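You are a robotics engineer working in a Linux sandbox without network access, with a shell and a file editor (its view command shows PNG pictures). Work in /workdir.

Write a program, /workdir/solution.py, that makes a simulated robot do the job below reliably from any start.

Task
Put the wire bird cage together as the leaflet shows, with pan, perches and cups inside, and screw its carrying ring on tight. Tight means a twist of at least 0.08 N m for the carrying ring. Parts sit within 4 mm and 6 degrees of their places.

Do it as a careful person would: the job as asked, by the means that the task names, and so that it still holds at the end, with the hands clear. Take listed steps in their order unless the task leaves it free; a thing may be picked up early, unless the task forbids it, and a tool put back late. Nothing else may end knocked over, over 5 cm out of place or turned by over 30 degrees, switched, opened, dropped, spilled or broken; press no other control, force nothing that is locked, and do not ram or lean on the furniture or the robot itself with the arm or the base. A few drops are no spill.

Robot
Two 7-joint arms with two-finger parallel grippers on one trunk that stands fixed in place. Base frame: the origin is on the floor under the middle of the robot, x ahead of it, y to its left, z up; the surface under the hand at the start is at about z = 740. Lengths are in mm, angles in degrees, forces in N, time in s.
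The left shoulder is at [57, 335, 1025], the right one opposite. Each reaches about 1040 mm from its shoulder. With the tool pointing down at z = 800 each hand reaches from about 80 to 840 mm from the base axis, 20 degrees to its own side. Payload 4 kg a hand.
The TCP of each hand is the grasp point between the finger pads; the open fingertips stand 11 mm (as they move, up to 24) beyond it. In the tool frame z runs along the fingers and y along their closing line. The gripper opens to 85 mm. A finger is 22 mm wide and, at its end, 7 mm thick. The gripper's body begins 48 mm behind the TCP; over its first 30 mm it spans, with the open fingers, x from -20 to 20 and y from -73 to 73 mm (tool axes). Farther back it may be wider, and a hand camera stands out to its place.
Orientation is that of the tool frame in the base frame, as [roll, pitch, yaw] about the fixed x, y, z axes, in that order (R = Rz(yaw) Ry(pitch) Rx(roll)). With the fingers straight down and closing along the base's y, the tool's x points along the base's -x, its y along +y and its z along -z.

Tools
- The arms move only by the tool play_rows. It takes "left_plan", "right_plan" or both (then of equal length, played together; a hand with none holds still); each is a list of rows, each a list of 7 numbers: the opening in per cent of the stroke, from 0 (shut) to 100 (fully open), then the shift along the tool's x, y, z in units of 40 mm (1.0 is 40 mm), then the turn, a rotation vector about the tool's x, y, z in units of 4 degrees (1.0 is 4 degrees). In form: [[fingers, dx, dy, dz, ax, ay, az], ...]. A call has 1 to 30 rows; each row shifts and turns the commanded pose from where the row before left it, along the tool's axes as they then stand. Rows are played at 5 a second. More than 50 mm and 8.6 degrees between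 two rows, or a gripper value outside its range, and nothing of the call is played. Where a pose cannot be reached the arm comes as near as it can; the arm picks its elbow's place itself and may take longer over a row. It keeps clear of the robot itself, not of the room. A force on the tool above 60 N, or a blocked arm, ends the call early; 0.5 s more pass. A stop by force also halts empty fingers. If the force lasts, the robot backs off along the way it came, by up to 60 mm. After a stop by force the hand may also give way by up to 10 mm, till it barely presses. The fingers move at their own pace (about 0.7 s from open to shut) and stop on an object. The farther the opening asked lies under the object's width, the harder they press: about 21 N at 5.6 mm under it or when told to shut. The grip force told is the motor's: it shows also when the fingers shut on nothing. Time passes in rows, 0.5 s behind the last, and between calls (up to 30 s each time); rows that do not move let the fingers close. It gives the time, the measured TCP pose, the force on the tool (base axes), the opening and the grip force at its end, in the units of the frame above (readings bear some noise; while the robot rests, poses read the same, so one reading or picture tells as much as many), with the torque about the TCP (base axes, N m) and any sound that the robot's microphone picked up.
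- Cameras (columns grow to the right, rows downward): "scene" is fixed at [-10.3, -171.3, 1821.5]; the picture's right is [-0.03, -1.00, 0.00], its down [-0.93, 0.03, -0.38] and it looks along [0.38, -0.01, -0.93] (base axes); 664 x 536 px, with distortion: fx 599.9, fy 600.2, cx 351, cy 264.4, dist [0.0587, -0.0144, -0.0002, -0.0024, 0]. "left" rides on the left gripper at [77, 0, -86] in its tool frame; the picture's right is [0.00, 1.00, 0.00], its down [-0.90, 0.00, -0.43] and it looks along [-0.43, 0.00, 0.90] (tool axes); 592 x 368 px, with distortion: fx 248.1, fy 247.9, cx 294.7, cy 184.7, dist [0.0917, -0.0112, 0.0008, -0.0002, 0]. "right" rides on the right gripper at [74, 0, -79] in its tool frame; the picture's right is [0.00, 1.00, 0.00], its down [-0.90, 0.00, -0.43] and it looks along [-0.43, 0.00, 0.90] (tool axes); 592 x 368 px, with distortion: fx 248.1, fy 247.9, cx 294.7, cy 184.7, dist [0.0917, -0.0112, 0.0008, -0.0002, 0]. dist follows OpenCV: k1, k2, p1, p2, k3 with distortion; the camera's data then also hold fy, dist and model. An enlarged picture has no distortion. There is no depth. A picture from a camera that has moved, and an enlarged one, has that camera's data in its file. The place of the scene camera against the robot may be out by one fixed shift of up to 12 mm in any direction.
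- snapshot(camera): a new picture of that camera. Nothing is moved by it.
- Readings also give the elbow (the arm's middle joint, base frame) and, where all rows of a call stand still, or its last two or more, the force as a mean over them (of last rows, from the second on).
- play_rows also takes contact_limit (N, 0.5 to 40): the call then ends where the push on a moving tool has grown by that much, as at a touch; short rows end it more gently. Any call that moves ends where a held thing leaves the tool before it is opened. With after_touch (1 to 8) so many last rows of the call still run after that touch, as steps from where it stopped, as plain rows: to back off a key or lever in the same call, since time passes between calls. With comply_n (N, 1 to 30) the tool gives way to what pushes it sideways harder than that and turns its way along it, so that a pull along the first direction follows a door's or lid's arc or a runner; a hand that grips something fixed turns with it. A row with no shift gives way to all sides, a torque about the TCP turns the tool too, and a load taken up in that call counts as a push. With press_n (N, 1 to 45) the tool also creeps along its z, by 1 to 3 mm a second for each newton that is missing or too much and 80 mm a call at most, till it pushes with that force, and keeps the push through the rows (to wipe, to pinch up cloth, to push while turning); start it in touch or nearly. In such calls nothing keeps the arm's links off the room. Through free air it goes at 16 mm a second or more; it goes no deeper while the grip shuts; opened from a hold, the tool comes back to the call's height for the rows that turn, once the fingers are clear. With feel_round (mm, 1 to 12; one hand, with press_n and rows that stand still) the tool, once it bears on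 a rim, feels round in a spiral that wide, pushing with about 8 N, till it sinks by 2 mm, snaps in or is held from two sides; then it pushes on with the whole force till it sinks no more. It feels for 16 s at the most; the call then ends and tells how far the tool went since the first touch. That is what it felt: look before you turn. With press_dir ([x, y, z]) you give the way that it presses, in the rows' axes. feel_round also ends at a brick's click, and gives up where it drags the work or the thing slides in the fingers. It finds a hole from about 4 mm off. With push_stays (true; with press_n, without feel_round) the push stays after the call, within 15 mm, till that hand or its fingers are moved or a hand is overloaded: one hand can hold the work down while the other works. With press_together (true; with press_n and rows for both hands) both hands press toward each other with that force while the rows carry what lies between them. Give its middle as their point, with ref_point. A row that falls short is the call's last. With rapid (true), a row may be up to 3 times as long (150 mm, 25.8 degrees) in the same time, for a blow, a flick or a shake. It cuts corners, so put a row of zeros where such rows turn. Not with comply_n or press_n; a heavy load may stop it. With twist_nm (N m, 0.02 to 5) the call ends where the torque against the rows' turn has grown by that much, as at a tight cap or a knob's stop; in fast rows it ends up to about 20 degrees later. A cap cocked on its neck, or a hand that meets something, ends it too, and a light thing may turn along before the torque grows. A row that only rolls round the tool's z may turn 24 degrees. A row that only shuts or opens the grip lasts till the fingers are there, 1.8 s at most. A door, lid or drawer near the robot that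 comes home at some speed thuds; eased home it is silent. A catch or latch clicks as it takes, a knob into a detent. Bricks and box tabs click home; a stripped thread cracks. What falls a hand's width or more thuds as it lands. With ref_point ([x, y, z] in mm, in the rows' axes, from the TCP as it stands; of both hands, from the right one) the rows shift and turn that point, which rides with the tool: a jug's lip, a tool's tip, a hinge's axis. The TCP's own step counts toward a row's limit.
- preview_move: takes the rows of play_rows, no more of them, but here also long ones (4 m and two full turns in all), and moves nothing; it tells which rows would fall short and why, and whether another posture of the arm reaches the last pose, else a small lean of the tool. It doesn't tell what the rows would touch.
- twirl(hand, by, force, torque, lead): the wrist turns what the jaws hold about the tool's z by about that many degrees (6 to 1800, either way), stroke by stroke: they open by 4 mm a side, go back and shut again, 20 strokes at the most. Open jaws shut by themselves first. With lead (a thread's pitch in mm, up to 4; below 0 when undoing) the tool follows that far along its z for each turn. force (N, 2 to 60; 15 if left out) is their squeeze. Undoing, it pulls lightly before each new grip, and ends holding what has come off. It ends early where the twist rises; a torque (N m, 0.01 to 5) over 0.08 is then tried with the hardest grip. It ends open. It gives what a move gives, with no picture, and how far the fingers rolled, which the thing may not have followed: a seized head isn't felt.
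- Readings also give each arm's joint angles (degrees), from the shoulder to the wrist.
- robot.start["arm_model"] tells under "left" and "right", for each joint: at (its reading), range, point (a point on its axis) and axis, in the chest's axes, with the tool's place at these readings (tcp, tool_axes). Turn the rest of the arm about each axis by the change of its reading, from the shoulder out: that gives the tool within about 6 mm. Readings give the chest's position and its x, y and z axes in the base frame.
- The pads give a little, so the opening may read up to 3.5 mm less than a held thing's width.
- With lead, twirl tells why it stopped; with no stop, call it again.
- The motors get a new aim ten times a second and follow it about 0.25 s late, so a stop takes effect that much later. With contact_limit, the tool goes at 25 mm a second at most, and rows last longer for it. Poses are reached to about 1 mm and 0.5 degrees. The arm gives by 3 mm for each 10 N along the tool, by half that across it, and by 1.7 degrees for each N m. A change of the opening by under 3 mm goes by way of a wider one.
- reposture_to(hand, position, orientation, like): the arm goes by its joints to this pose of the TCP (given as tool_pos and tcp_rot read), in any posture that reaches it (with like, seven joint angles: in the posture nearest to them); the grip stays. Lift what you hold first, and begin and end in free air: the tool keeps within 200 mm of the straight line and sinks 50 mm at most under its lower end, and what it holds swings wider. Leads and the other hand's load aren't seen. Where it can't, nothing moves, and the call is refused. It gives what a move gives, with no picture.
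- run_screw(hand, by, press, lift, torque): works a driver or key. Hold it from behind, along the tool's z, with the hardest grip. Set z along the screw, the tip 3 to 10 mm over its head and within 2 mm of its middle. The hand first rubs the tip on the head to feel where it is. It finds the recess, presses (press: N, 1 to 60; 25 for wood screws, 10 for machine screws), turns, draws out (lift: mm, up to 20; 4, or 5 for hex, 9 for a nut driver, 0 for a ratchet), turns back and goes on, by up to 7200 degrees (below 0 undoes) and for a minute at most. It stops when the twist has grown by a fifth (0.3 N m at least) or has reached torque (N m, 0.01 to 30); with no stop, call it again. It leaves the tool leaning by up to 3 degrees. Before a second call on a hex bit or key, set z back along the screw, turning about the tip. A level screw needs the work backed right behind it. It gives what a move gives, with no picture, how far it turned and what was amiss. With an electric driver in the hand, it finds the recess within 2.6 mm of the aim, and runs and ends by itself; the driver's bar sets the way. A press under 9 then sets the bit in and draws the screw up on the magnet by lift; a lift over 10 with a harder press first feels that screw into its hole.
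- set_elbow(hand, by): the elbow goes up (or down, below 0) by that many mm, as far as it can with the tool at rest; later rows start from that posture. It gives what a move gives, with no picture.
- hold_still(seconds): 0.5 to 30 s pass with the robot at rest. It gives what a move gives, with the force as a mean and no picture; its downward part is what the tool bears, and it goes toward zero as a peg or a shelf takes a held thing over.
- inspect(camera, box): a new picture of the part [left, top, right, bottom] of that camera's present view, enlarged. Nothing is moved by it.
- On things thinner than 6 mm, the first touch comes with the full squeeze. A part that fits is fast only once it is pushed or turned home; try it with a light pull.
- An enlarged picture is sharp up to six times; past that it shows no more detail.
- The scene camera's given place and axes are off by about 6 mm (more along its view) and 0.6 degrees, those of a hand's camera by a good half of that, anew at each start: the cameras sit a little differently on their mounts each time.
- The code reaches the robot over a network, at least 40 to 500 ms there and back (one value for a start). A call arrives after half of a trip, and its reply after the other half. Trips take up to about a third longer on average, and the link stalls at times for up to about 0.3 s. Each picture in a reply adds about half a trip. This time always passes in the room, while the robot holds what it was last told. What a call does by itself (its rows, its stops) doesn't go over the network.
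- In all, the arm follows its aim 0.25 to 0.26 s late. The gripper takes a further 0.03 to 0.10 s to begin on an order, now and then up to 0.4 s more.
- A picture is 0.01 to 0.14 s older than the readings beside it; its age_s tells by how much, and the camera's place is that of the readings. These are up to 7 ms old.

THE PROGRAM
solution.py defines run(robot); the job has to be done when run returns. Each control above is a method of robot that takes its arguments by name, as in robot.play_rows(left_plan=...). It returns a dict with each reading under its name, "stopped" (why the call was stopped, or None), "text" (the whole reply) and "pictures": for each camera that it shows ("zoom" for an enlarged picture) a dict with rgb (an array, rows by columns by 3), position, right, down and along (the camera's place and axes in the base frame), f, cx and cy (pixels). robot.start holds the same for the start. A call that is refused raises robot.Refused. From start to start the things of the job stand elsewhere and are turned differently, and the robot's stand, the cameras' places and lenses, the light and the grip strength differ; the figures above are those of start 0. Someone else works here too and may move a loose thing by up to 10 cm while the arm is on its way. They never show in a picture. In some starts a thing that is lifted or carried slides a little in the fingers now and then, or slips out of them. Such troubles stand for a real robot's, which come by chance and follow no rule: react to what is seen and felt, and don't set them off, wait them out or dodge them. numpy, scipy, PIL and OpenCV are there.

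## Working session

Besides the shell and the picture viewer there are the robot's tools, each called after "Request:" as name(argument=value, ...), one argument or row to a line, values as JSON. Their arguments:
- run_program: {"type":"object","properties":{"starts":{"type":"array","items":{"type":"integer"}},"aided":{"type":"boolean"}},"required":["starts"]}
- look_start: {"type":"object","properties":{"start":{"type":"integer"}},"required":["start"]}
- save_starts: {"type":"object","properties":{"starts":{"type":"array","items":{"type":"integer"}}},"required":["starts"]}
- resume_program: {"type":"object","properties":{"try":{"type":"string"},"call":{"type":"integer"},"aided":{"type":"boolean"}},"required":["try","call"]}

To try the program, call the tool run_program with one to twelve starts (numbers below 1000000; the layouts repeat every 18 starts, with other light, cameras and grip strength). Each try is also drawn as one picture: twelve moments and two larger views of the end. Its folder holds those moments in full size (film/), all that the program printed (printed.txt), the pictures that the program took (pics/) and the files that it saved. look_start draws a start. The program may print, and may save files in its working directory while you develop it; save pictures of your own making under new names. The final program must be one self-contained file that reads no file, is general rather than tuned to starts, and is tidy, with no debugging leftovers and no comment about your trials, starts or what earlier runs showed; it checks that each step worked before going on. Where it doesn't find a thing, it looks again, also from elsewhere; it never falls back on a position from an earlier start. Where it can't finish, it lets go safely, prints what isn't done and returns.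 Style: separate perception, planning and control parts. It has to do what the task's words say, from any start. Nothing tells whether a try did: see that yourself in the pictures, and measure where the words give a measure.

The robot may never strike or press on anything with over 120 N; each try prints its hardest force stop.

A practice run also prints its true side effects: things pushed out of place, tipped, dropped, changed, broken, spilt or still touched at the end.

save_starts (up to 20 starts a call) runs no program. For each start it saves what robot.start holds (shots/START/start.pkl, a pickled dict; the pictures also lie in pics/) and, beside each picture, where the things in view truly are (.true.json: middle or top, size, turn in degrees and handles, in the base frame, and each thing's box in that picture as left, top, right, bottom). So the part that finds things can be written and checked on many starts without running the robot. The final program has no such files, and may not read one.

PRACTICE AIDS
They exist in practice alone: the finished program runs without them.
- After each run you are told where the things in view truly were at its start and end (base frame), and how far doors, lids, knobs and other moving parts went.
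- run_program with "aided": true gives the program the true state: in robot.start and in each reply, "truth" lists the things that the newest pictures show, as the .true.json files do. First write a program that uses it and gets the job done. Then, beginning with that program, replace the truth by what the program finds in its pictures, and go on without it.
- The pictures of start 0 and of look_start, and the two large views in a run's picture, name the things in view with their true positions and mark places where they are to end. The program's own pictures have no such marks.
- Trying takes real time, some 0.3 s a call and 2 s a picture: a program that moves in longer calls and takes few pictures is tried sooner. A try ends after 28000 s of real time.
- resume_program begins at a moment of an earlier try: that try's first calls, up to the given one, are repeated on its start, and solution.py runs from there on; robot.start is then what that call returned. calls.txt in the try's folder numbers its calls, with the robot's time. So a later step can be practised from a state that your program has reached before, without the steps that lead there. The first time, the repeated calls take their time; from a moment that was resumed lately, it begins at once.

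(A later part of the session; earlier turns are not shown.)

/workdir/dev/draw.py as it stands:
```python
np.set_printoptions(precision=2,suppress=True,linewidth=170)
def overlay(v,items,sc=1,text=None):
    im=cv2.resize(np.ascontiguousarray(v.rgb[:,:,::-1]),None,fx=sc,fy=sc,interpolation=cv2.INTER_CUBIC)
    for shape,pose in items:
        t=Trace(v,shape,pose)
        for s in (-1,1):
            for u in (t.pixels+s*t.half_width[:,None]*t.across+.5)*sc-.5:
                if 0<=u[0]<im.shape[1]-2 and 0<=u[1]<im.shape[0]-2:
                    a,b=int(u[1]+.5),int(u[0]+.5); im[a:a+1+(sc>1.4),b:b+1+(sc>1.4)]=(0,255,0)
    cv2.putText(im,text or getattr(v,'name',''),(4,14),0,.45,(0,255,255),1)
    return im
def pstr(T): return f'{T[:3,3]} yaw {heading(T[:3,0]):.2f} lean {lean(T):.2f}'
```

```bash
cd /workdir; cat src/g_cell.py src/h_choosing.py
```

```text
# ----------------------------------------------------------------------------
# Control: both arms among the things on the table
# ----------------------------------------------------------------------------

KIT = [("leaflet", LEAFLET), ("base", BASE), ("rack", RACK), ("door wall", DOOR_WALL), ("ringed wall", RINGED_WALL),
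       *[("long wall", LONG_WALL)] * 2, *[("perch", PERCH)] * 2, ("roof", ROOF), ("pan", PAN), *[("cup", CUP)] * 2,
       ("carrying ring", RING)]
GOOD_FIT, FAIR_FIT = 0.6, 0.5     # the lesser one will do where there is little leeway


class Cell:
    """The arms and what is known of the things around them."""

    def __init__(self, robot):
        self.arms = left, right = Arm(robot, "left"), Arm(robot, "right")
        left.other, right.other = right, left
        self.table = 740.0
        self.things = [Thing(name, shape) for name, shape in KIT]
        self.base, self.rack = self.one(BASE), self.one(RACK)

    def all(self, *shapes):
        return [thing for thing in self.things if thing.shape in shapes]

    def one(self, shape):
        return self.all(shape)[0]

    def obstacles(self, but=None):
        return [(thing.pose, thing.shape) for thing in self.things if thing is not but and thing.pose is not None]

    def set_base(self, pose):
        self.base.pose = pose
        for thing in self.things:
            if thing.seat is not None:
                thing.pose = pose @ thing.seat

    def mover(self, arm, more=(), but=None, opening=None):
        return Mover(arm.reach, arm.skin(opening), self.obstacles(but) + list(more), self.table)

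    def way(self, arm, goal, opening=None):
        mover = self.mover(arm, arm.other.obstacles(), opening=opening)
        return mover.way(arm.pose, goal, arm.elbow - arm.reach.shoulder, arm.joints[6])

    def travel(self, arm, goal, opening=None):
        """Takes a hand to a pose by a free way, sending the other one aside if need be."""
        idle = arm.other.load is None
        crowded = idle and Mover(arm.reach, arm.skin(), arm.other.obstacles(), 0).room(goal) < MARGIN
        legs = None if crowded else self.way(arm, goal, opening)
        if legs is None and idle:
            self.park(arm.other)
            legs = self.way(arm, goal, opening)
        if legs is None:
            raise NoWay(f"there is no free way for the {arm.side} hand")
        arm.follow(legs, opening)

    def park(self, arm):
        """Moves a hand up and out to its own side."""
        side = np.sign(arm.reach.shoulder[1])
        for ahead, out in ((400, 470), (330, 600), (480, 380)):
            spot = level(ahead, side * out, self.table + 350, heading(arm.pose[:3, 1]) - 90) @ DOWN
            legs = self.way(arm, spot)
            if legs is not None:
                return arm.follow(legs)
        raise NoWay(f"the {arm.side} hand cannot make room")

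    def back_off(self, arm):
        """Lifts a hand straight out of whatever it is in or near."""
        mover = self.mover(arm, () if arm.load else arm.other.obstacles(), arm.load)
        least = 50 if arm.pose[2, 3] < self.table + 200 else 0
        height = next((height for height in range(least, 200, 20) if mover.room(shift(z=height) @ arm.pose) > 12), least)
        if height:
            arm.aim = arm.pose
            arm.slide(Z * height)

    def face(self, arm, target, distances, elevations, liking=lambda outward: 0, other_at=(), spots=()):
        """Takes a hand to where its camera sees `target` and the `spots`.

        `liking` prices the direction from the target to the camera; `other_at` are poses that the other hand has to stay free to take.
        """
        options = []
        for distance, elevation, bearing in itertools.product(distances, elevations, range(0, 360, 12)):
            pose = gaze(arm.mount, target, bearing, elevation, distance)
            cost = (arm.reach.effort(pose) + liking(-(pose @ arm.mount)[:3, 2])
                    + 0.0005 * apart(arm.pose, pose)[0] + 0.003 * abs(arm.reach.roll(pose) - arm.joints[6])
                    + 0.02 * abs(elevation - elevations[0]) + 0.003 * abs(distance - distances[0]))
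            if np.isfinite(cost):
                options.append((cost, pose))
        mover = self.mover(arm, [solid for pose in other_at for solid in arm.other.obstacles(pose)], opening=FULL_GAP)
        screens, points = arm.other.obstacles()[:3] if other_at else [], np.array([target, *spots])

        def serves(pose):
            eye = (pose @ arm.mount)[:3, 3]
            hidden = (shape.hides(carry(inverse(at), points), carry(inverse(at), eye)).any() for at, shape in screens)
            return mover.room(pose) > 35 and not any(hidden)

        tried = []
        for _, pose in sorted(options, key=lambda option: option[0]):
            if len(tried) < 8 and all(apart(pose, other)[0] > 100 for other in tried) and serves(pose):
                if not other_at:
                    return self.travel(arm, pose, FULL_GAP)
                legs = self.way(arm, pose, FULL_GAP)
                if legs is not None:
                    return arm.follow(legs, FULL_GAP)
                tried.append(pose)
        raise NoWay(f"the {arm.side} hand has no place to look from")

    def refine(self, arm, thing):
        """Takes a close look at a thing and corrects its pose."""
        view = arm.look(carry(thing.pose, thing.shape.corners), 14)
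        fit = locate([view], thing.shape, thing.pose, roughly(thing.shape, thing.pose), self.obstacles(thing))
        if fit.quality < GOOD_FIT:
            raise Lost(thing)
        thing.pose = fit.pose

    def find_base(self, views, more=()):
        """Corrects the base's pose from views that show it."""
        for spread, enough in (((1.5, 1, 0.2, 0.6), FAIR_FIT), ((5, 1.5, 0.3, 2.5), GOOD_FIT)):
            fit = locate(views, BASE, self.base.pose, resting(self.base.pose, *spread),
                         [*self.obstacles(self.base), *more])
            if fit.quality >= enough:
                return self.set_base(fit.pose)
        raise Lost(self.base)

    def find_load(self, arm, views, play):
        """Corrects how a part lies in the hand from views that show it."""
        for scale in (1, 3):
            fit = locate(views, arm.load.shape, arm.held, play * scale, self.obstacles(arm.load))
            if fit.quality >= GOOD_FIT:
                arm.grip = inverse(arm.pose) @ fit.pose
                return
        raise Trouble(f"the {arm.load.name} in the {arm.side} hand cannot be made out")


# ----------------------------------------------------------------------------
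# Control: looking for things
# ----------------------------------------------------------------------------

TABLE_AREA, BACKGROUND = ((200, -800), (850, 500)), ((620, -500), (1000, 400))
STATIONS = [("left", 420, 280, 0), ("left", 490, 280, 33), ("right", 420, -140, 0), ("right", 490, -140, 33),
            ("right", 490, -560, 33), ("right", 420, -560, 0)]


class Scout:
    """Finds things with the cameras on the hands."""

    def __init__(self, cell):
        self.cell, self.surveyed = cell, False

    def heights(self):
        """Things rest on the table, on a board or on the base."""
        return self.cell.table - 3, self.cell.table + FLOOR_Z

    def known(self, thing):
        """What else is in the pictures; the cage's parts go with the base."""
        return [(other.pose, other.shape) for other in self.cell.things if other is not thing and other.pose is not None
                and not (thing is self.cell.base and other.seat is not None)]

    def sweep(self):
        """Views of the whole table from above."""
        views = []
        for side, ahead, across, pitch in STATIONS:
            arm = next(arm for arm in self.cell.arms if arm.side == side)
            if arm.load is None:
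                station = shift(ahead, across, self.cell.table + 350) @ turn(Y, -pitch) @ turn(Z, 180) @ DOWN
                self.cell.travel(arm, station, FULL_GAP)
                views.append(arm.look())
        return views

    def study(self, groups, distance, facing=None):
        """For each group of points, close views from two sides, both askew to the direction `facing` if it is given."""
        middle, views = np.vstack(groups).mean(0), [[] for _ in groups]
        arms = sorted((arm for arm in self.cell.arms if arm.load is None),
                      key=lambda arm: np.linalg.norm(middle - arm.reach.shoulder))

        def liking(outward):
            askew = 0 if facing is None else (abs(wrapped(heading(outward) - facing, 180)) / 40 - 1) ** 2
            return askew + sum(max(32 - angle_between(outward, view.eye - middle), 0) / 8 for view in views[0])

        for arm in np.repeat(arms, 2):
            if len(views[0]) < 2:
                with contextlib.suppress(NoWay):
                    self.cell.face(arm, middle, (distance, distance + 60, distance + 140), (58, 50, 66), liking)
                    for seen, points in zip(views, groups):
                        seen.append(arm.look(points, 25))
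        if not views[0]:
            raise NoWay("no hand has a place to look from")
        return views

    def accept(self, thing, fit):
        if fit.quality >= GOOD_FIT:
            thing.pose = fit.pose
            if thing is self.cell.base:
                turned = thing.last is not None and fit.pose[:3, 0] @ thing.last[:3, 0] < 0
                self.cell.set_base(fit.pose @ turn(Z, 180 * turned))
        return thing.pose is not None

    def examine(self, thing, guess):
        """Looks closely whether a thing is near a guess."""
        shape, known = thing.shape, self.known(thing)
        facing = heading(guess[:3, 1]) if shape.fittings and lean(guess) < 45 else None
        views = self.study([carry(guess, shape.corners)], 240 + shape.radius, facing)[0]
        middle = carry(guess, shape.middle)[:2]
        guesses = spot(views, shape, (middle - 25, middle + 25), self.heights(), known, 4)
        return self.accept(thing, recognise(views, shape, [guess, *guesses], known))

    def search(self, thing, views, area, tries):
        """Examines the likeliest places in the views, one after the other."""
        ruled_out = []
        for _ in range(tries):
            guess = spot(views, thing.shape, area, self.heights(), self.known(thing) + ruled_out)[0]
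            if self.examine(thing, guess):
                return True
            ruled_out.append((guess, thing.shape))
        return False

    def find(self, thing):
        """Looks for a thing where it last was, then round about and then all over the table."""
        if thing.last is not None:
            middle = np.array([*carry(thing.last, thing.shape.middle)[:2], self.cell.table])
            around = middle + 170 * np.array([X, Y, -X, -Y])
            views = self.study([around], 400)[0]
            fit = recognise(views, thing.shape, [thing.last], self.known(thing))
            if fit.quality >= GOOD_FIT and self.examine(thing, fit.pose):
                return
            if self.search(thing, views, (around.min(0)[:2], around.max(0)[:2]), 2):
                return
        if not self.search(thing, self.sweep(), TABLE_AREA, 4):
            raise Trouble(f"the {thing.name} cannot be found")

    def take_stock(self):
        """Looks which of the walls and perches are in their places in the rack."""
        cell = self.cell
        parts = cell.all(DOOR_WALL, RINGED_WALL, LONG_WALL, PERCH)
        places = [shift(RACK_MIDDLE, y, BOARD_TOP) @ turn(X, -5) for y in RACK_SLOTS]
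        places += [shift(x, -80, 24) @ LYING for x in RACK_PERCHES]
        for part, place in zip(parts, places):
            part.pose = cell.rack.pose @ place
        groups = [carry(part.pose, part.shape.corners) for part in parts]
        for part, views in zip(parts, self.study(groups, 400, heading(cell.rack.pose[:3, 1]))):
            part.leave()
            self.accept(part, recognise(views, part.shape, [part.last], self.known(part)))

    def survey(self):
        """Finds the things on the table, the large ones first. What is missed here is looked for when it is needed."""
        cell, views = self.cell, self.sweep()
        for thing in cell.things:
            thing.pose = None
        for thing in cell.all(LEAFLET, BASE, RACK, ROOF, PAN):
            known, area = self.known(thing), BACKGROUND if thing.shape is LEAFLET else TABLE_AREA
            guess = spot(views, thing.shape, area, self.heights(), known)[0]
            fit = recognise(views, thing.shape, [guess], known)
            if thing.shape is LEAFLET:
                thing.pose = guess
            elif not self.accept(thing, fit) and not self.search(thing, views, area, 2):
                self.find(thing)
            if thing is cell.base:
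                cell.table = thing.pose[2, 3]
            if thing is cell.rack:
                self.take_stock()
        for thing in cell.things:
            if thing.pose is None:
                self.search(thing, views, TABLE_AREA, 3)
        self.surveyed = True

# ----------------------------------------------------------------------------
# Planning: which hand takes which part, and where to
# ----------------------------------------------------------------------------

STANDOFF, POISE, LIFT = 60.0, 28.0, 45.0


@dataclass
class Plan:
    """An arm takes a part, in a stance and with a grip, to a seat in the cage or else to a stage on the way."""
    cost: float
    recipe: Recipe
    part: Thing
    arm: Arm = None
    stance: np.ndarray = None
    grip: Grip = None
    seat: np.ndarray = None
    stage: np.ndarray = None


def cost_of(plan):
    return plan.cost


def hover(recipe, seat):
    """The height over a seat at which a part is clear of the cage."""
    return max(POST_TOP - carry(seat, recipe.shape.corners)[:, 2].min(), recipe.entry) + 22


def standoff(arm, grip, pose):
    """Where a hand takes its last look at a part before it goes in to `pose`."""
    return min((pose @ shift(0, side * grip.aside, -STANDOFF) for side in (-1, 1)), key=arm.reach.strain)


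class Planner:
    """Weighs the ways of taking parts by how easy they are on the arms and how much room they leave."""

    def __init__(self, cell):
        self.cell, self.shunned = cell, []

    def shun(self, plan):
        """Makes a way that has failed less attractive."""
        self.shunned.append((plan.part, plan.arm, plan.grip))

    def free_places(self, recipe):
        taken = [thing.seat for thing in self.cell.things if thing.seat is not None]
        return [place for place in recipe.places if all(apart(seat, place[0])[0] > 10 for seat in taken)]

    def grip_effort(self, arm, grip, part, pose, more=()):
        """The effort of getting the fingers round a part that is at `pose`, with `more` obstacles about."""
        cell, tool = self.cell, pose @ grip.pose
        outside, lifted = standoff(arm, grip, tool), shift(z=LIFT + part.shape.radius / 3) @ tool
        effort = max(arm.reach.effort(tool), arm.reach.strain(outside), arm.reach.strain(lifted))
        if not np.isfinite(effort):
            return np.inf
        floor = min(lowest(part.shape, pose), cell.table + BOARD_TOP)
        mover = Mover(arm.reach, hand_shape(round(grip.opening)).skin, [*cell.obstacles(part), *more], floor)
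        room, beyond = min(mover.room(tool @ shift(z=-back)) for back in (0, POISE)), mover.room(outside)
        crowding = 3 * np.exp(-room / 4) + 2 * np.exp(-beyond / 12) if min(room, beyond) > -0.5 else np.inf
        return grip.price + effort + crowding + 4 * abs(tool[2, 1]) + 1.5 * self.shunned.count((part, arm, grip))

    def seat_effort(self, arm, recipe, seat, grip):
        pose = self.cell.base.pose @ seat @ grip.pose
        return max(arm.reach.effort(shift(z=height) @ pose) for height in (0, hover(recipe, seat)))

    def ends(self):
        """The ends that the door wall and the ringed wall may take: either, unless the cups are hard to reach at one."""
        def effort(quarter):
            cups = cup_recipe(wall_seat(quarter))
            return max(min(self.seat_effort(arm, cups, seat, cups.grips[0]) for arm in self.cell.arms for seat in place)
                       for place in cups.places)

        near, far = sorted((1, 3), key=effort)
        return [(1, 3), (1, 3)] if effort(far) < 0.4 else [(far,), (near,)]

    def seatings(self, recipe, part, pose, arms, more=()):
        """For each free place, the easiest plan that sets in a part which is at `pose`."""
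        places, base = self.free_places(recipe), self.cell.base.pose
        best = [Plan(np.inf, recipe, part) for _ in places]
        for arm, grip in itertools.product(arms, recipe.grips):
            ends = [(self.seat_effort(arm, recipe, seat, grip), k, seat, arm.reach.roll(base @ seat @ grip.pose))
                    for k, place in enumerate(places) for seat in place]
            ends = [end for end in ends if np.isfinite(end[0])]
            for stance in recipe.stances if ends else ():
                tool = pose @ stance @ grip.pose
                start = self.grip_effort(arm, grip, part, pose @ stance, more) if lean(tool) > 125 else np.inf
                for effort, k, seat, last_roll in ends:
                    cost = start + effort + abs(arm.reach.roll(tool) - last_roll) / 500
                    if cost < best[k].cost:
                        best[k] = Plan(cost, recipe, part, arm, stance, grip, seat)
        return best

    def stages(self, aloft):
        """Upright poses from which a part can be taken anew: in the air, or where there is a flat, free spot."""
        cell, pan = self.cell, self.cell.one(PAN)
        if aloft:
            spots = [(x, y, cell.table + z) for x in (380, 480) for y in (-200, 0, 200) for z in (120, 240)]
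        else:
            spots = [*carry(pan.last, [(-50, 0, 0), (0, 0, 0), (50, 0, 0)]),
                     *carry(cell.rack.pose, [(93, y, BOARD_TOP) for y in (-80, 20, 110)])]
        return [level(*spot, yaw) for spot in spots for yaw in range(0, 360, 30)]

    def stagings(self, recipe, part, pose, arms, holds, more=()):
        """Plans that bring a part from `pose` to a stage from which it can go on, the easier ones first."""
        cell, options = self.cell, []
        for arm, grip in itertools.product(arms, holds):
            efforts = [self.grip_effort(arm, grip, part, pose @ stance, more) for stance in recipe.stances]
            for stage in self.stages(grip.aloft) if np.isfinite(min(efforts)) else ():
                cost = min(efforts) + arm.reach.effort(stage @ grip.pose) + apart(pose, stage)[0] / 2000
                options.append(Plan(cost, recipe, part, arm, recipe.stances[np.argmin(efforts)], grip, stage=stage))
        for plan in sorted((plan for plan in options if np.isfinite(plan.cost)), key=cost_of):
            arm, stage, tool = plan.arm, plan.stage, plan.stage @ plan.grip.pose
            hand = Mover(arm.reach, hand_shape(round(plan.grip.opening)).skin, cell.obstacles(part), cell.table)
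            load = clearance(carry(stage, part.shape.skin), cell.obstacles(part), -np.inf)
            room = min(hand.room(tool), hand.room(tool @ shift(z=-STANDOFF)))
            if plan.grip.aloft and min(room, load) > 30:
                later = self.takeover(recipe, part, stage, arm, tool)
            elif not plan.grip.aloft and room > 6 and load > -3:
                later = min(self.seatings(recipe, part, stage, cell.arms), key=cost_of)
            else:
                continue
            plan.cost += later.cost + 3 * np.exp(-room / 12)
            if np.isfinite(plan.cost):
                yield plan

    def takeover(self, recipe, part, pose, giver, tool):
        """The easiest plan for the other hand to take a part that the giver holds at `pose` from the pose `tool`."""
        arms, more = [giver.other], giver.obstacles(tool)[:3]
        plan = min(self.seatings(recipe, part, pose, arms, more), key=cost_of)
        holds = [grip for grip in recipe.holds if not grip.aloft]
        return plan if np.isfinite(plan.cost) else next(self.stagings(recipe, part, pose, arms, holds, more), plan)

    def choose(self, tasks):
        """The easiest plan for one of a step's (recipe, part) pairs that leaves the other part an easy one."""
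        plans = {(i, k): plan for i, (recipe, part) in enumerate(tasks)
                 for k, plan in enumerate(self.seatings(recipe, part, part.pose, self.cell.arms))}

        def total(key):
            rest = (min(plan.cost, 20) for (i, k), plan in plans.items() if i != key[0] and k != key[1])
            return 1.1 * plans[key].cost + min(rest, default=0)

        plan = plans[min(plans, key=total)]
        if not np.isfinite(plan.cost):
            recipe, part = tasks[0]
            stagings = self.stagings(recipe, part, part.pose, self.cell.arms, recipe.holds)
            plan = min(itertools.islice(stagings, 10), key=cost_of, default=plan)
        if not np.isfinite(plan.cost):
            raise NoWay(f"no hand can take the {plan.part.name} to its place")
        return plan
```

```bash
cd /workdir; cat src/i_job.py; cat dev/build.sh; cat dev/w.py
```

```text
# ----------------------------------------------------------------------------
# Control: taking parts and setting them into the cage
# ----------------------------------------------------------------------------

TIGHT = 0.2     # N m, well over the twist that is asked for


class Handler:
    """Carries out one plan. `origin` is a pose at which the part can be put down again."""

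    def __init__(self, cell, plan, origin):
        self.cell, self.plan, self.origin, self.setbacks = cell, plan, origin, 0
        self.arm, self.part, self.recipe = plan.arm, plan.part, plan.recipe

    def pick(self):
        """Takes the part from where it rests, or from the other hand."""
        cell, arm, part, grip = self.cell, self.arm, self.part, self.plan.grip
        part.pose, arm.clear_opening = part.pose @ self.plan.stance, grip.opening
        cell.travel(arm, standoff(arm, grip, part.pose @ grip.pose), grip.opening)
        cell.refine(arm, part)
        goal = part.pose @ grip.pose
        arm.aim = arm.pose
        arm.play(stride(arm.pose, goal @ shift(z=-POISE), step=25), grip.opening, comply_n=STIFF)
        arm.nudge(goal @ shift(z=-POISE), [(0, 0, 15)], min(1.5, (grip.opening - grip.width) / 6))
        if arm.feel(goal[:3, 3] - arm.pose[:3, 3], 4) and apart(arm.pose, goal)[0] > 6:
            raise Lost(part, "cannot be got at")
        if carry(goal, [0, 0, fingertip(grip.width)])[2] < lowest(part.shape, part.pose) + 2 and lean(part.pose) > 45:
            arm.press(2.5, [arm.aim] * 5)
        arm.grasp(part, grip.width)

    def look_at_load(self):
        arm = self.arm
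        view = arm.look(carry(arm.held, self.part.shape.corners), 15)
        with contextlib.suppress(Trouble):
            self.cell.find_load(arm, [view], leeway((1.5, 0.7, 1.5, 1, 2, 1), inverse(arm.grip)))

    def offer(self):
        """Holds the part out for the other hand."""
        self.look_at_load()
        self.cell.travel(self.arm, self.plan.stage @ inverse(self.arm.grip))
        self.part.pose = self.arm.held

    def let_go(self):
        arm = self.arm
        arm.release(self.plan.grip.opening)
        arm.slide(-STANDOFF * arm.pose[:3, 2])

    def put_down(self, pose):
        """Lowers the part till it stands at about that pose, and lets go."""
        arm = self.arm
        self.cell.travel(arm, shift(z=35) @ pose @ inverse(arm.grip))
        self.look_at_load()
        arm.nudge(shift(z=20) @ pose @ inverse(arm.grip), [arm.grip[:3, 3]], 2)
        if not arm.feel(-Z * 32, 2.5):
            raise Trouble(f"the {self.part.name} finds nothing to stand on")
        arm.press(2.5, [arm.aim] * 4)
        self.part.pose = arm.held
        self.let_go()

    def seat_pose(self):
        return self.cell.base.pose @ self.plan.seat

    def height(self):
        """Of the held part over its seat."""
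        return self.arm.held[2, 3] - self.seat_pose()[2, 3]

    def line_up(self, height, tolerance):
        goal = shift(z=height) @ self.seat_pose() @ inverse(self.arm.grip)
        self.arm.nudge(goal, carry(self.arm.grip, self.recipe.spots), tolerance)

    def post_watcher(self, unlike=None):
        """Brings the other hand to where it sees the part enter, if it can from well beside the direction `unlike`."""
        arm, place = self.arm, self.seat_pose()
        facing, entry = heading(place[:3, 0]), place @ shift(z=self.recipe.entry + 5)

        def liking(outward):
            sameness = 0 if unlike is None else max(32 - angle_between(outward, unlike), 0) / 5
            return (abs(wrapped(heading(outward) - facing, 180)) / 45 - 1.2) ** 2 + sameness

        elevations = (22, 28, 35) if self.part.shape is ROOF else (35, 42, 28, 20)
        self.cell.face(arm.other, entry[:3, 3], (350, 320, 390, 430), elevations, liking,
                       [arm.pose, place @ inverse(arm.grip)], carry(entry, self.recipe.spots))

    def measure(self):
        """Looks how the held part and the base lie."""
        cell, arm, shape = self.cell, self.arm, self.part.shape
        part_points, base_points = carry(arm.held, shape.corners), carry(cell.base.pose, BASE.corners)
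        if self.recipe.watched:
            part_view = base_view = arm.other.look(np.vstack([part_points, base_points]))
        else:
            part_view, base_view = arm.look(part_points), arm.look(base_points)
        cell.find_load(arm, [part_view], leeway(self.recipe.slack, inverse(arm.grip)))
        cell.find_base([base_view], [(arm.held, shape)])

    def triangulate(self):
        """Measures the part against the base in close views from two sides."""
        cell, arm, watcher = self.cell, self.arm, self.arm.other
        entry = self.seat_pose() @ shift(z=self.recipe.entry)

        def close_views():
            return [watcher.look([carry(arm.held, spot), carry(entry, spot)], 25) for spot in self.recipe.spots]

        views = close_views()
        with contextlib.suppress(NoWay):
            self.post_watcher(unlike=-(watcher.pose @ watcher.mount)[:3, 2])
            views += close_views()
        cell.find_load(arm, views, leeway((2, 2, 2, 0.6, 0.6, 0.6)))
        cell.find_base(views, [(arm.held, self.part.shape)])

    def lower(self):
        """Takes the lined-up part down to its seat. Returns whether it got there."""
        arm, entry, slides = self.arm, self.recipe.entry, self.part.shape.fittings is not None
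        touched = arm.feel(-Z * (self.height() - (entry - 12 if slides else 1)), 3)
        if touched and self.recipe.watched and self.height() > entry - 4:
            say("felt at", to_twist(inverse(self.seat_pose()) @ arm.held))
            arm.press(4, [arm.aim] * 3, feel_round=3)
        if slides:
            if self.height() > entry - 5:
                return False
            arm.slide(-Z * (self.height() - 22))
            arm.feel(-Z * (self.height() - 2), 6)
        arm.press(4, [arm.aim] * 6)
        if 2.5 <= self.height() < 15:
            self.measure()
        say("landed", to_twist(inverse(self.seat_pose()) @ arm.held), arm.force)
        return self.height() < 2.5

    def set_in(self):
        cell, arm, recipe, part = self.cell, self.arm, self.recipe, self.part
        clear = hover(recipe, self.plan.seat)
        cell.travel(arm, shift(z=clear) @ self.seat_pose() @ inverse(arm.grip))
        if recipe.watched:
            self.post_watcher()
        ready = recipe.entry + 7 if recipe.watched else clear - 12
        for _ in range(3):
            self.measure()
            if recipe.watched:
                if self.height() > clear - 20:
                    self.line_up(clear - 15, 1.2 if part.shape is PAN else 2)
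                if part.shape is PAN:
                    arm.feel(Z * (ready - self.height()), 3)
                self.triangulate()
            self.line_up(ready, recipe.play)
            if self.lower():
                break
            say("stuck", to_twist(inverse(self.seat_pose()) @ arm.held))
            arm.slide(Z * (ready - self.height()))
        else:
            raise Trouble(f"the {part.name} does not go in")
        part.seat, part.pose = self.plan.seat, self.seat_pose()
        arm.release(self.plan.grip.width + (6 if part.shape is CUP else 20))
        arm.slide(Z * max(cell.base.pose[2, 3] + POST_TOP + (60 if recipe.watched else 100) - arm.pose[2, 3], 45))

    def find_roof(self, more=()):
        """Corrects the cage's pose from the view of its roof."""
        arm, roof = self.arm, self.cell.one(ROOF)
        views = [arm.look(carry(roof.pose, ROOF.corners)), *more]
        fit = locate(views, ROOF, roof.pose, resting(roof.pose, 2, 1.5, 0.3, 0.7), [(arm.held, RING)])
        if fit.quality < GOOD_FIT:
            raise Lost(self.cell.base)
        self.cell.set_base(fit.pose @ inverse(roof.seat))

    def on_stud(self):
        offset = (inverse(self.seat_pose()) @ self.arm.held)[:3, 3]
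        return self.part.shape is RING and np.hypot(*offset[:2]) < 5 and abs(offset[2]) < self.recipe.entry

    def onto_stud(self):
        """Sets the ring on the roof's stud, turned so that the wrist has a half turn in hand."""
        cell, arm = self.cell, self.arm
        self.plan.seat = min(self.recipe.places[0], key=lambda seat: max(
            abs(arm.reach.roll(cell.base.pose @ seat @ turn(Z, -angle) @ inverse(arm.grip))) for angle in (0, 90, 180)))
        cell.travel(arm, shift(z=30) @ self.seat_pose() @ inverse(arm.grip))
        view = arm.look(carry(arm.held, RING.corners), 25)
        cell.find_load(arm, [view], leeway(self.recipe.slack, inverse(arm.grip)))
        self.find_roof([view])
        self.line_up(15, self.recipe.play)
        arm.feel(-Z * 14, 3)
        arm.press(5, [arm.aim] * 4)
        if self.height() > self.recipe.entry - 1.5:
            arm.press(4, [arm.aim] * 3, feel_round=2.5)
        if not self.on_stud():
            raise Trouble("the carrying ring does not go onto the stud")

    def turned(self, angles):
        """Tool poses that turn the ring inward by these angles."""
        return [self.arm.aim @ self.arm.grip @ turn(Z, -angle) @ inverse(self.arm.grip) for angle in angles]

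    def half_turn(self):
        """Turns the ring on by half a turn, or till it is tight. Returns whether it is."""
        arm, begun = self.arm, heading(self.arm.held[:3, 0])
        for _ in range(12):
            left = 180 - (begun - heading(arm.held[:3, 0]) + 20) % 360 + 20
            if arm.moment[2] >= TIGHT or (left < 8 and arm.moment[2] < TIGHT / 2):
                break
            if arm.moment[2] >= TIGHT / 2 or arm.press(5, self.turned(np.arange(left, 0, -10)[::-1]), twist_nm=0.15):
                arm.press(5, self.turned((1, 2, 2, 2)))
        say("stroke", round(self.height(), 2), arm.force, arm.moment, arm.gap)
        return arm.moment[2] >= TIGHT

    def screw_on(self):
        arm, ring = self.arm, self.part
        if not self.on_stud():
            self.onto_stud()
        start, strokes = self.height(), 0
        while not self.half_turn():
            strokes += 1
            if strokes > 5 and start - self.height() < 1:
                raise Trouble("the carrying ring does not take the thread")
            ring.pose = arm.held
            arm.release(50)
            if strokes > 24:
                raise Lost(ring, "does not get tight")
            arm.play(self.turned(range(-20, -181, -20)))
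            arm.grasp(ring, self.plan.grip.width)
        ring.pose, ring.seat = arm.held, inverse(self.cell.base.pose) @ arm.held
        arm.release(40)
        arm.slide(Z * 70)


# ----------------------------------------------------------------------------
# The job
# ----------------------------------------------------------------------------

MOST_SETBACKS = 9


class Job:
    """Goes through the leaflet's steps, checks each part and starts over with it after a setback."""

    def __init__(self, robot):
        self.cell = Cell(robot)
        self.scout, self.planner, self.handler = Scout(self.cell), Planner(self.cell), None

    def take(self, tasks):
        for _, part in tasks:
            if part.pose is None:
                self.scout.find(part)
        plan = self.planner.choose(tasks)
        self.handler = handler = Handler(self.cell, plan, plan.part.pose @ plan.stance)
        handler.pick()
        if plan.seat is None or not handler.on_stud():
            plan.arm.slide(Z * LIFT)

    def hand_over(self):
        giver = self.handler
        giver.offer()
        plan = self.planner.takeover(giver.recipe, giver.part, giver.part.pose, giver.arm, giver.arm.pose)
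        if not np.isfinite(plan.cost):
            raise NoWay(f"the other hand cannot take the {plan.part.name}")
        taker = Handler(self.cell, plan, self.planner.stages(aloft=False)[-1])
        taker.pick()
        self.handler = taker
        giver.let_go()

    def deliver(self):
        handler, plan = self.handler, self.handler.plan
        if plan.part.shape is RING and plan.seat is not None:
            handler.screw_on()
        elif plan.seat is not None:
            handler.set_in()
        elif plan.grip.aloft:
            self.hand_over()
        else:
            handler.put_down(plan.stage)

    def check(self):
        """Makes sure that the part which was just let go sits in its place."""
        cell, handler, part = self.cell, self.handler, self.handler.part
        arm = handler.arm.other if handler.recipe.watched else handler.arm
        corners = carry(part.pose, part.shape.corners)

        def sits(views):
            fit = locate(views, part.shape, part.pose, resting(part.pose, 1.5, 2, 1, 1), cell.obstacles(part))
            offset = fit.pose[:3, 3] - part.pose[:3, 3]
            say("check", part.name, round(fit.quality, 2), to_twist(inverse(part.pose) @ fit.pose))
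            return (fit.quality >= FAIR_FIT and np.hypot(*offset[:2]) < 3.8 and abs(offset[2]) < 5
                    and angle_between(fit.pose[:3, 2], part.pose[:3, 2]) < 5)

        views = [] if handler.recipe.watched else [arm.look(corners)]
        if part.shape is not RING:
            views.append(arm.look(np.vstack([corners, carry(cell.base.pose, BASE.corners)])))
            cell.find_base(views[-1:])
        if not sits(views):
            close, wide = self.scout.study([corners, carry(cell.base.pose, BASE.corners)], 350)
            cell.find_base(wide)
            if not sits(close):
                part.seat = None
                raise Lost(part, "does not sit in its place")
        self.handler = None

    def recover(self):
        """Gets the hands clear. A part that keeps giving trouble is put down, to be taken in another way."""
        cell, handler = self.cell, self.handler
        for arm in sorted(cell.arms, key=lambda arm: arm.load is not None):
            if arm.load is None and arm.gap < arm.clear_opening - 2:
                arm.fingers(arm.clear_opening)
            cell.back_off(arm)
        if handler and handler.arm.load:
            handler.setbacks += 1
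            if handler.setbacks > 2:
                self.planner.shun(handler.plan)
                handler.put_down(handler.origin)

    def advance(self, tasks):
        if self.cell.base.pose is None:
            self.scout.find(self.cell.base)
        elif self.handler and self.handler.arm.load:
            self.deliver()
        elif self.handler and self.handler.part.seat is not None:
            self.check()
        else:
            self.handler = None
            self.take(tasks)

    def persist(self, action, finished):
        """Repeats an action till its aim is reached, recovering from what goes wrong."""
        setbacks, troubled = 0, False
        while not finished():
            try:
                if troubled:
                    troubled = False
                    self.recover()
                action()
            except Trouble as trouble:
                print(f"Setback: {trouble}.")
                setbacks, troubled = setbacks + 1, True
                if setbacks > MOST_SETBACKS:
                    raise
                if self.handler and not self.handler.arm.load and not isinstance(trouble, Lost):
                    self.planner.shun(self.handler.plan)

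    def step(self, *recipes):
        def tasks():
            return [(recipe, part) for recipe in recipes for part in self.cell.all(recipe.shape) if part.seat is None]
        self.persist(lambda: self.advance(tasks()), lambda: not tasks() and self.handler is None)

    def assemble(self):
        cell = self.cell
        for arm in cell.arms:
            arm.calibrate()
        self.persist(self.scout.survey, lambda: self.scout.surveyed)
        self.step(pan_recipe())
        self.step(wall_recipe(LONG_WALL, (0, 2)))
        self.step(*map(wall_recipe, (DOOR_WALL, RINGED_WALL), self.planner.ends()))
        self.step(perch_recipe())
        self.step(cup_recipe(cell.one(RINGED_WALL).seat))
        self.step(roof_recipe())
        self.step(ring_recipe())

    def stand_down(self):
        """Puts down what is still held and takes the hands away."""
        for arm in self.cell.arms:
            if arm.load:
                with contextlib.suppress(Trouble):
                    self.cell.back_off(arm)
                    self.handler.put_down(self.handler.origin)
            with contextlib.suppress(Trouble):
                self.cell.back_off(arm)
                self.cell.park(arm)


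def run(robot):
    job = Job(robot)
    try:
        job.assemble()
    except Trouble as trouble:
        left = [thing.name for thing in job.cell.things if thing.seat is None and thing.shape not in (BASE, RACK, LEAFLET)]
        print(f"Giving up because {trouble}. Not fitted: {', '.join(left) or 'nothing, but the last check is open'}.")
    job.stand_down()
#!/bin/bash
# no args: the final program; with args: + dev hooks + given files
cd /workdir
if [ $# -eq 0 ]; then cat src/[a-z]_*.py > solution.py
else cat src/[a-z]_*.py dev/draw.py dev/hooks.py "$@" > solution.py; fi
python3 -c "
import ast;ast.parse(open('solution.py').read())" && python3 -m pyflakes solution.py 2>/dev/null; wc -l solution.py
import traceback
_print, _run = print, run
def print(*a): _print(*a); log("!!", *a)
def say(*a): log("##", *a)
def _wrap(cls, name, after=None):
    inner = getattr(cls, name)
    def outer(self, *a, **k):
        log(f">> {name}", *[x.name if isinstance(x, Thing) else "" for x in a], f"cpu {time.process_time():.0f}")
        r = inner(self, *a, **k)
        if after: after(self, r, *a)
        return r
    setattr(cls, name, outer)
def _plan(self, p, *a):
    g = p.recipe.grips.index(p.grip) if p.grip in p.recipe.grips else "H%d" % p.recipe.holds.index(p.grip)
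    log(f"## plan {p.part.name} {p.arm.side} grip {g} cost {p.cost:.2f} from {pstr(p.part.pose)} to {pstr(p.seat if p.seat is not None else p.stage)}")
def _stock(self, r, *a):
    for t in self.cell.things: log("## thing", t.name, None if t.pose is None else pstr(t.pose))
def _checked(self, r, *a):
    log("## DONE call", _count["call"], "t", self.cell.arms[0].robot.last["time_s"], f"real {time.time() - _t0:.0f}")
_wrap(Planner, "choose", _plan); _wrap(Scout, "survey", _stock); _wrap(Job, "check", _checked)
_wrap(Arm, "calibrate", lambda self, r: log("## calibrated", r))
for c, n in ((Scout, "examine"), (Scout, "find"), (Scout, "search"), (Scout, "take_stock"), (Job, "recover"), (Job, "hand_over"), (Job, "stand_down"), (Handler, "pick"),
             (Handler, "set_in"), (Handler, "put_down"), (Handler, "lower"), (Handler, "screw_on")): _wrap(c, n)
_t0 = time.time()
def run(robot):
    try: _run(Spy(robot))
    except Exception:
        log("!!", traceback.format_exc()); _print("CRASH", traceback.format_exc()[-300:])
```

```bash
cd /workdir; cat dev/mock.py dev/smoke.py dev/lg.sh dev/js.sh dev/lib.py dev/t3.py dev/all3.sh; ls dev; nproc; free -g
```

```text
# ideal robot for testing the planning alone
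from lib import *
import copy
SHAPE_NAMES={}; _count={'call':0}
VERB=False
def log(*a):
    if VERB: print(*a)
say=log
class Spy: pass
exec(open('/workdir/dev/xcommon.py').read())
def truth(s):
    seen={}
    for c in ['scene','right','left']:
        for t in json.load(open(f'/workdir/shots/{s}/pics/000_{c}.true.json'))['things']: seen[(t['name'],tuple(t['centre']))]=t
    return list(seen.values())
class Mock:
    class Refused(Exception): pass
    def __init__(s,n):
        s.start=pickle.load(open(f'/workdir/shots/{n}/start.pkl','rb')); s.d={k:v for k,v in s.start.items() if k.startswith(('left','right'))}
        s.T={h:frame(Rotation.from_euler('xyz',s.d[h+'_tcp_rot'],degrees=True).as_matrix(),s.d[h+'_tool_pos']) for h in('left','right')}
        ch=frame(np.array(s.start['chest axes']).T,s.start['chest position']); s.R={h:Reach(s.start['arm_model'][h],ch) for h in s.T}
        s.width=0; s.t=0; s.calls=0; s.worst=0
    def play_rows(s,left_plan=None,right_plan=None,**k):
        h='left' if left_plan else 'right'; rows=left_plan or right_plan; s.calls+=1
        for r in rows:
            s.T[h]=s.T[h]@from_twist(np.array(r[1:])*[40,40,40,4,4,4]); s.t+=.2
            assert np.linalg.norm(r[1:4])*40<=50 and np.linalg.norm(r[4:])*4<=(8.6 if abs(r[4])+abs(r[5])>1e-6 else 24),r
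        s.t+=.6
        if 'press_n' in k: s.T[h]=shift(z=-1)@s.T[h]
        s.d[h+'_tool_pos']=s.T[h][:3,3]; s.d[h+'_tcp_rot']=Rotation.from_matrix(s.T[h][:3,:3]).as_euler('xyz',degrees=True)
        s.d[h+'_elbow']=s.R[h].joints(s.T[h])[0];  s.d[h+"_joint angles"]=[0]*6+[s.R[h].roll(s.T[h])]; s.d[h+'_finger_gap']=rows[-1][0]*.85 if rows[-1][0]>0 else s.width
        return dict(s.d,stopped=None,text='')
    def inspect(s,camera,box):
        s.t+=.3; s.calls+=1
        return dict(pictures={'zoom':dict(rgb=np.zeros((368,592,3),np.uint8),f=248,cx=296,cy=184)})
def locate(views,shape,guess,play,others=()): return Fit(guess,1.0)
# runs the built solution.py against an ideal robot, in a scratch folder
import os, sys, runpy
sys.path.insert(0,'/workdir/dev'); import mock
os.makedirs('/tmp/smoke',exist_ok=True); os.chdir('/tmp/smoke')
G={}; exec(compile(open('/workdir/solution.py').read(),'solution.py','exec'),G)
np=G['np']; n=int(sys.argv[1]) if len(sys.argv)>1 else 1
fake=lambda views,shape,guess,play,others=(): G['Fit'](guess,1.0)
G['_locate' if '_locate' in G else 'locate']=fake
if 'overlay' in G: G['overlay']=lambda *a,**k: np.zeros((8,8,3),np.uint8)
exec(open('/workdir/dev/xcommon.py').read(),G)
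true=G['from_truth'](mock.truth(n))
def spot(views,shape,area,heights,known,count=1):
    c=[t.pose for t in true if t.shape is shape and not any(s is shape and np.linalg.norm(p[:3,3]-t.pose[:3,3])<20 for p,s in known)]
    return c[:1] or [G['level'](800,-150,740,-90)]
G['spot']=spot
Arm=G['Arm']; r=mock.Mock(n)
def _grasp(self,part,width,_g=Arm.grasp): r.width=width; _g(self,part,width)
Arm.grasp=_grasp
def _half(self,_h=G['Handler'].half_turn): self.n=getattr(self,'n',0)+1; _h(self); return self.n>2
G['Handler'].half_turn=_half
def _feel(self, way, force, _f=Arm.feel):
    if force==2.5: _f(self, way*20/32, force); return True
    return _f(self, way, force)
Arm.feel=_feel
r.d['time_s']=0
G['run'](r); print('smoke ended',r.calls,'calls',round(r.t),'s')
#!/bin/bash
# dev/lg.sh RUN [from] [to] : condensed log
f=$(ls /workdir/runs/$1*/log.txt)
grep -v " inspect " $f | sed -E 's/ +(left|right) joints allow a turn[^|]*//; s/play_rows //; s/_plan//; s/, .comply_n.: 30.0/,S/; s/contact_limit/cl/; s/\[.v[0-9]+_(c[0-9]+[lr]).*/\1/' | tr -d "'" | sed -n "${2:-1},${3:-\$}p" | cut -c1-${W:-210}
#!/bin/bash
# dev/js.sh RUN side from to : poses and joints of one arm between two call numbers
grep -v " inspect " /workdir/runs/$1*/log.txt | awk -v a=$3 -v b=$4 '/^[0-9]+ /{c=$1} c>=a && c<=b' | grep -E "^(>>|!!|## plan)|  $2 \[" | sed -E "s/play_rows //; s/ F\[.*gap/ gap/; s/ +(left|right) joints allow a turn[^|]*//; s/\{'(left|right)_plan': ([0-9]+)[^}]*\}/n\2/; s/\.[0-9]([],])/\1/g; s/hand out of reach, approached as far as the arm can//; s/\(1 is at the shoulder\)//" | cut -c1-${W:-170}
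import sys,pickle,glob,time,os,json
for f in sorted(glob.glob('/workdir/src/[a-z]_*.py')): exec(compile(open(f).read(),f,'exec'))
exec(open('/workdir/dev/draw.py').read())
def sheet(ims,cols=3,out='a',scale=1):
    H=max(i.shape[0] for i in ims);W=max(i.shape[1] for i in ims)
    ims=[cv2.copyMakeBorder(i,0,H-i.shape[0],0,W-i.shape[1],0) for i in ims]
    while len(ims)%cols: ims.append(np.zeros_like(ims[0]))
    im=np.vstack([np.hstack(ims[i:i+cols]) for i in range(0,len(ims),cols)])
    if scale!=1: im=cv2.resize(im,None,fx=scale,fy=scale,interpolation=cv2.INTER_AREA)
    cv2.imwrite(f'/workdir/view/{out}.png',im)
NOM=frame(Rotation.from_rotvec([-19.98,-20.0,88.37],degrees=True).as_matrix(),[76.8,0,-86.1])
def oldv(run,pats,cam,mount=NOM):
    out=[]
    for p in pats:
        for f in sorted(glob.glob(f'/workdir/runs/{run}/{p}*.pkl')):
            d=pickle.load(open(f,'rb')); p_,R=d['tool'][cam]; T=frame(R,p_)
            v=View(d,T@mount,[(T,hand_shape(85))]); v.name=os.path.basename(f)[:-4]; v.tool=T; out.append(v)
    return out
def load_view(run,name):
    d=pickle.load(open(glob.glob(f'/workdir/runs/{run}*/views/{name}.pkl')[0],'rb'))
    v=View(dict(rgb=cv2.imdecode(d['png'],1),f=d['f'],cx=d['cx'],cy=d['cy']),d['pose'],[(p,hand_shape({41:85,0:2}.get(g,g) if run.startswith('015') else g)) for p,g in d['hands']]); v.name=name; v.tool=d['tool']; return v
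def load_fit(run,n):
    d=pickle.load(open(glob.glob(f'/workdir/runs/{run}*/fits/{n:03d}.pkl')[0],'rb'))
    d['views']=[load_view(run,v) for v in d['views']]; d['name']=d['shape']; d['shape']=globals()[d['shape']]
    d['others']=[(p,globals()[k]) for p,k in d['others'] if k in globals()]; return d
def fk_points(start,side,J):
    m=start['arm_model'][side]; T=frame(np.array(start['chest axes']).T,start['chest position']); pts=[]
    for a,j,p,ax in zip(m['at'],J,m['point'],m['axis']):
        pts.append(carry(T,p)); T=T@shift(*p)@turn(unit(ax),j-a)@shift(*-np.array(p))
    return pts+[carry(T,m['tcp'])]
import mock; from mock import *
import lib, traceback
lib.locate=locate; lib.say=lib.log=log
Arm.calibrate=lambda self: True
def _grasp(self, part, width, _g=Arm.grasp):
    self.robot.width=width; _g(self, part, width)
Arm.grasp=_grasp
def _feel(self, way, force, _f=Arm.feel):
    if force==2.5: _f(self, way*20/32, force); return True
    return _f(self, way, force)
Arm.feel=_feel
def _half(self, _h=Handler.half_turn):
    self.n=getattr(self,'n',0)+1; _h(self); return self.n>2
Handler.half_turn=_half
def _take(self,tasks,_t=Job.take):
    t0=time.time(); _t(self,tasks); p=self.handler.plan
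    out.append(f"{p.part.name.split()[0][:4]}:{p.arm.side[0]}{p.recipe.grips.index(p.grip) if p.grip in p.recipe.grips else 'H%d'%p.recipe.holds.index(p.grip)}/{p.cost:.1f}")
Job.take=_take
def _ho(self,_h=Job.hand_over):
    _h(self); p=self.handler.plan; out.append(f"->{p.arm.side[0]}{p.recipe.grips.index(p.grip) if p.grip in p.recipe.grips else -p.recipe.holds.index(p.grip)}/{p.cost:.1f}")
Job.hand_over=_ho
def _find(self,thing): thing.pose=thing.last; out.append('[find]')
Scout.find=_find
lib.print=lambda *a: out.append('['+' '.join(map(str,a))+']')
for n in map(int,sys.argv[1:]) if len(sys.argv)>1 else range(18):
    t0=time.time(); r=Mock(n); out=[]
    def _survey(self):
        seed(self.cell,truth(n)); self.surveyed=True
        for t in self.cell.things:
            if t.pose is None: t.pose={LEAFLET:level(800,-150,740,-90),RING:level(420,-720,740,30)}[t.shape]
    Scout.survey=_survey
    try: run(r)
    except Exception: traceback.print_exc()
    print(n,' '.join(out),f't={r.t:.0f} calls={r.calls} cpu={time.time()-t0:.0f}',flush=True)
cd /workdir/dev; S=${1:-t3.py}
export OMP_NUM_THREADS=1 OPENBLAS_NUM_THREADS=1
(timeout 570 python3 $S 0 1 2 3 4 5 6 7 8 > /tmp/a.txt 2>&1 &  timeout 570 python3 $S 9 10 11 12 13 14 15 16 17 > /tmp/b.txt 2>&1; wait); cat /tmp/a.txt /tmp/b.txt
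all3.sh
ba.py
build.sh
cal16.pkl
draw.py
e1.py
e2.py
e3.py
e4.py
ex.py
hooks.py
js.sh
layouts.py
lg.sh
lib.py
m1.py
m10.py
m11.py
m12.py
m13.py
m14.py
m15.py
m16.py
m17.py
m18.py
m19.py
m2.py
m20.py
m21.py
m22.py
m23.py
m3.py
m4.py
m5.py
m6.py
m7.py
m8.py
m9.py
meas.py
mock.py
mont.py
par.pkl
resume.sh
smoke.py
sw.py
t1.py
t10.py
t11.py
t12.py
t2.py
t3.py
t4.py
t5.py
t6.py
t7.py
t8.py
t9.py
truths.py
v1.py
v2.py
v3.py
v4.py
v5.py
w.py
walls16.pkl
x1.py
x2.py
x3.py
x4.py
x5.py
x6.py
x7.py
xcommon.py
2
               total        used        free      shared  buff/cache   available
Mem:               3           0           3           0           0           3
Swap:              0           0           0
```

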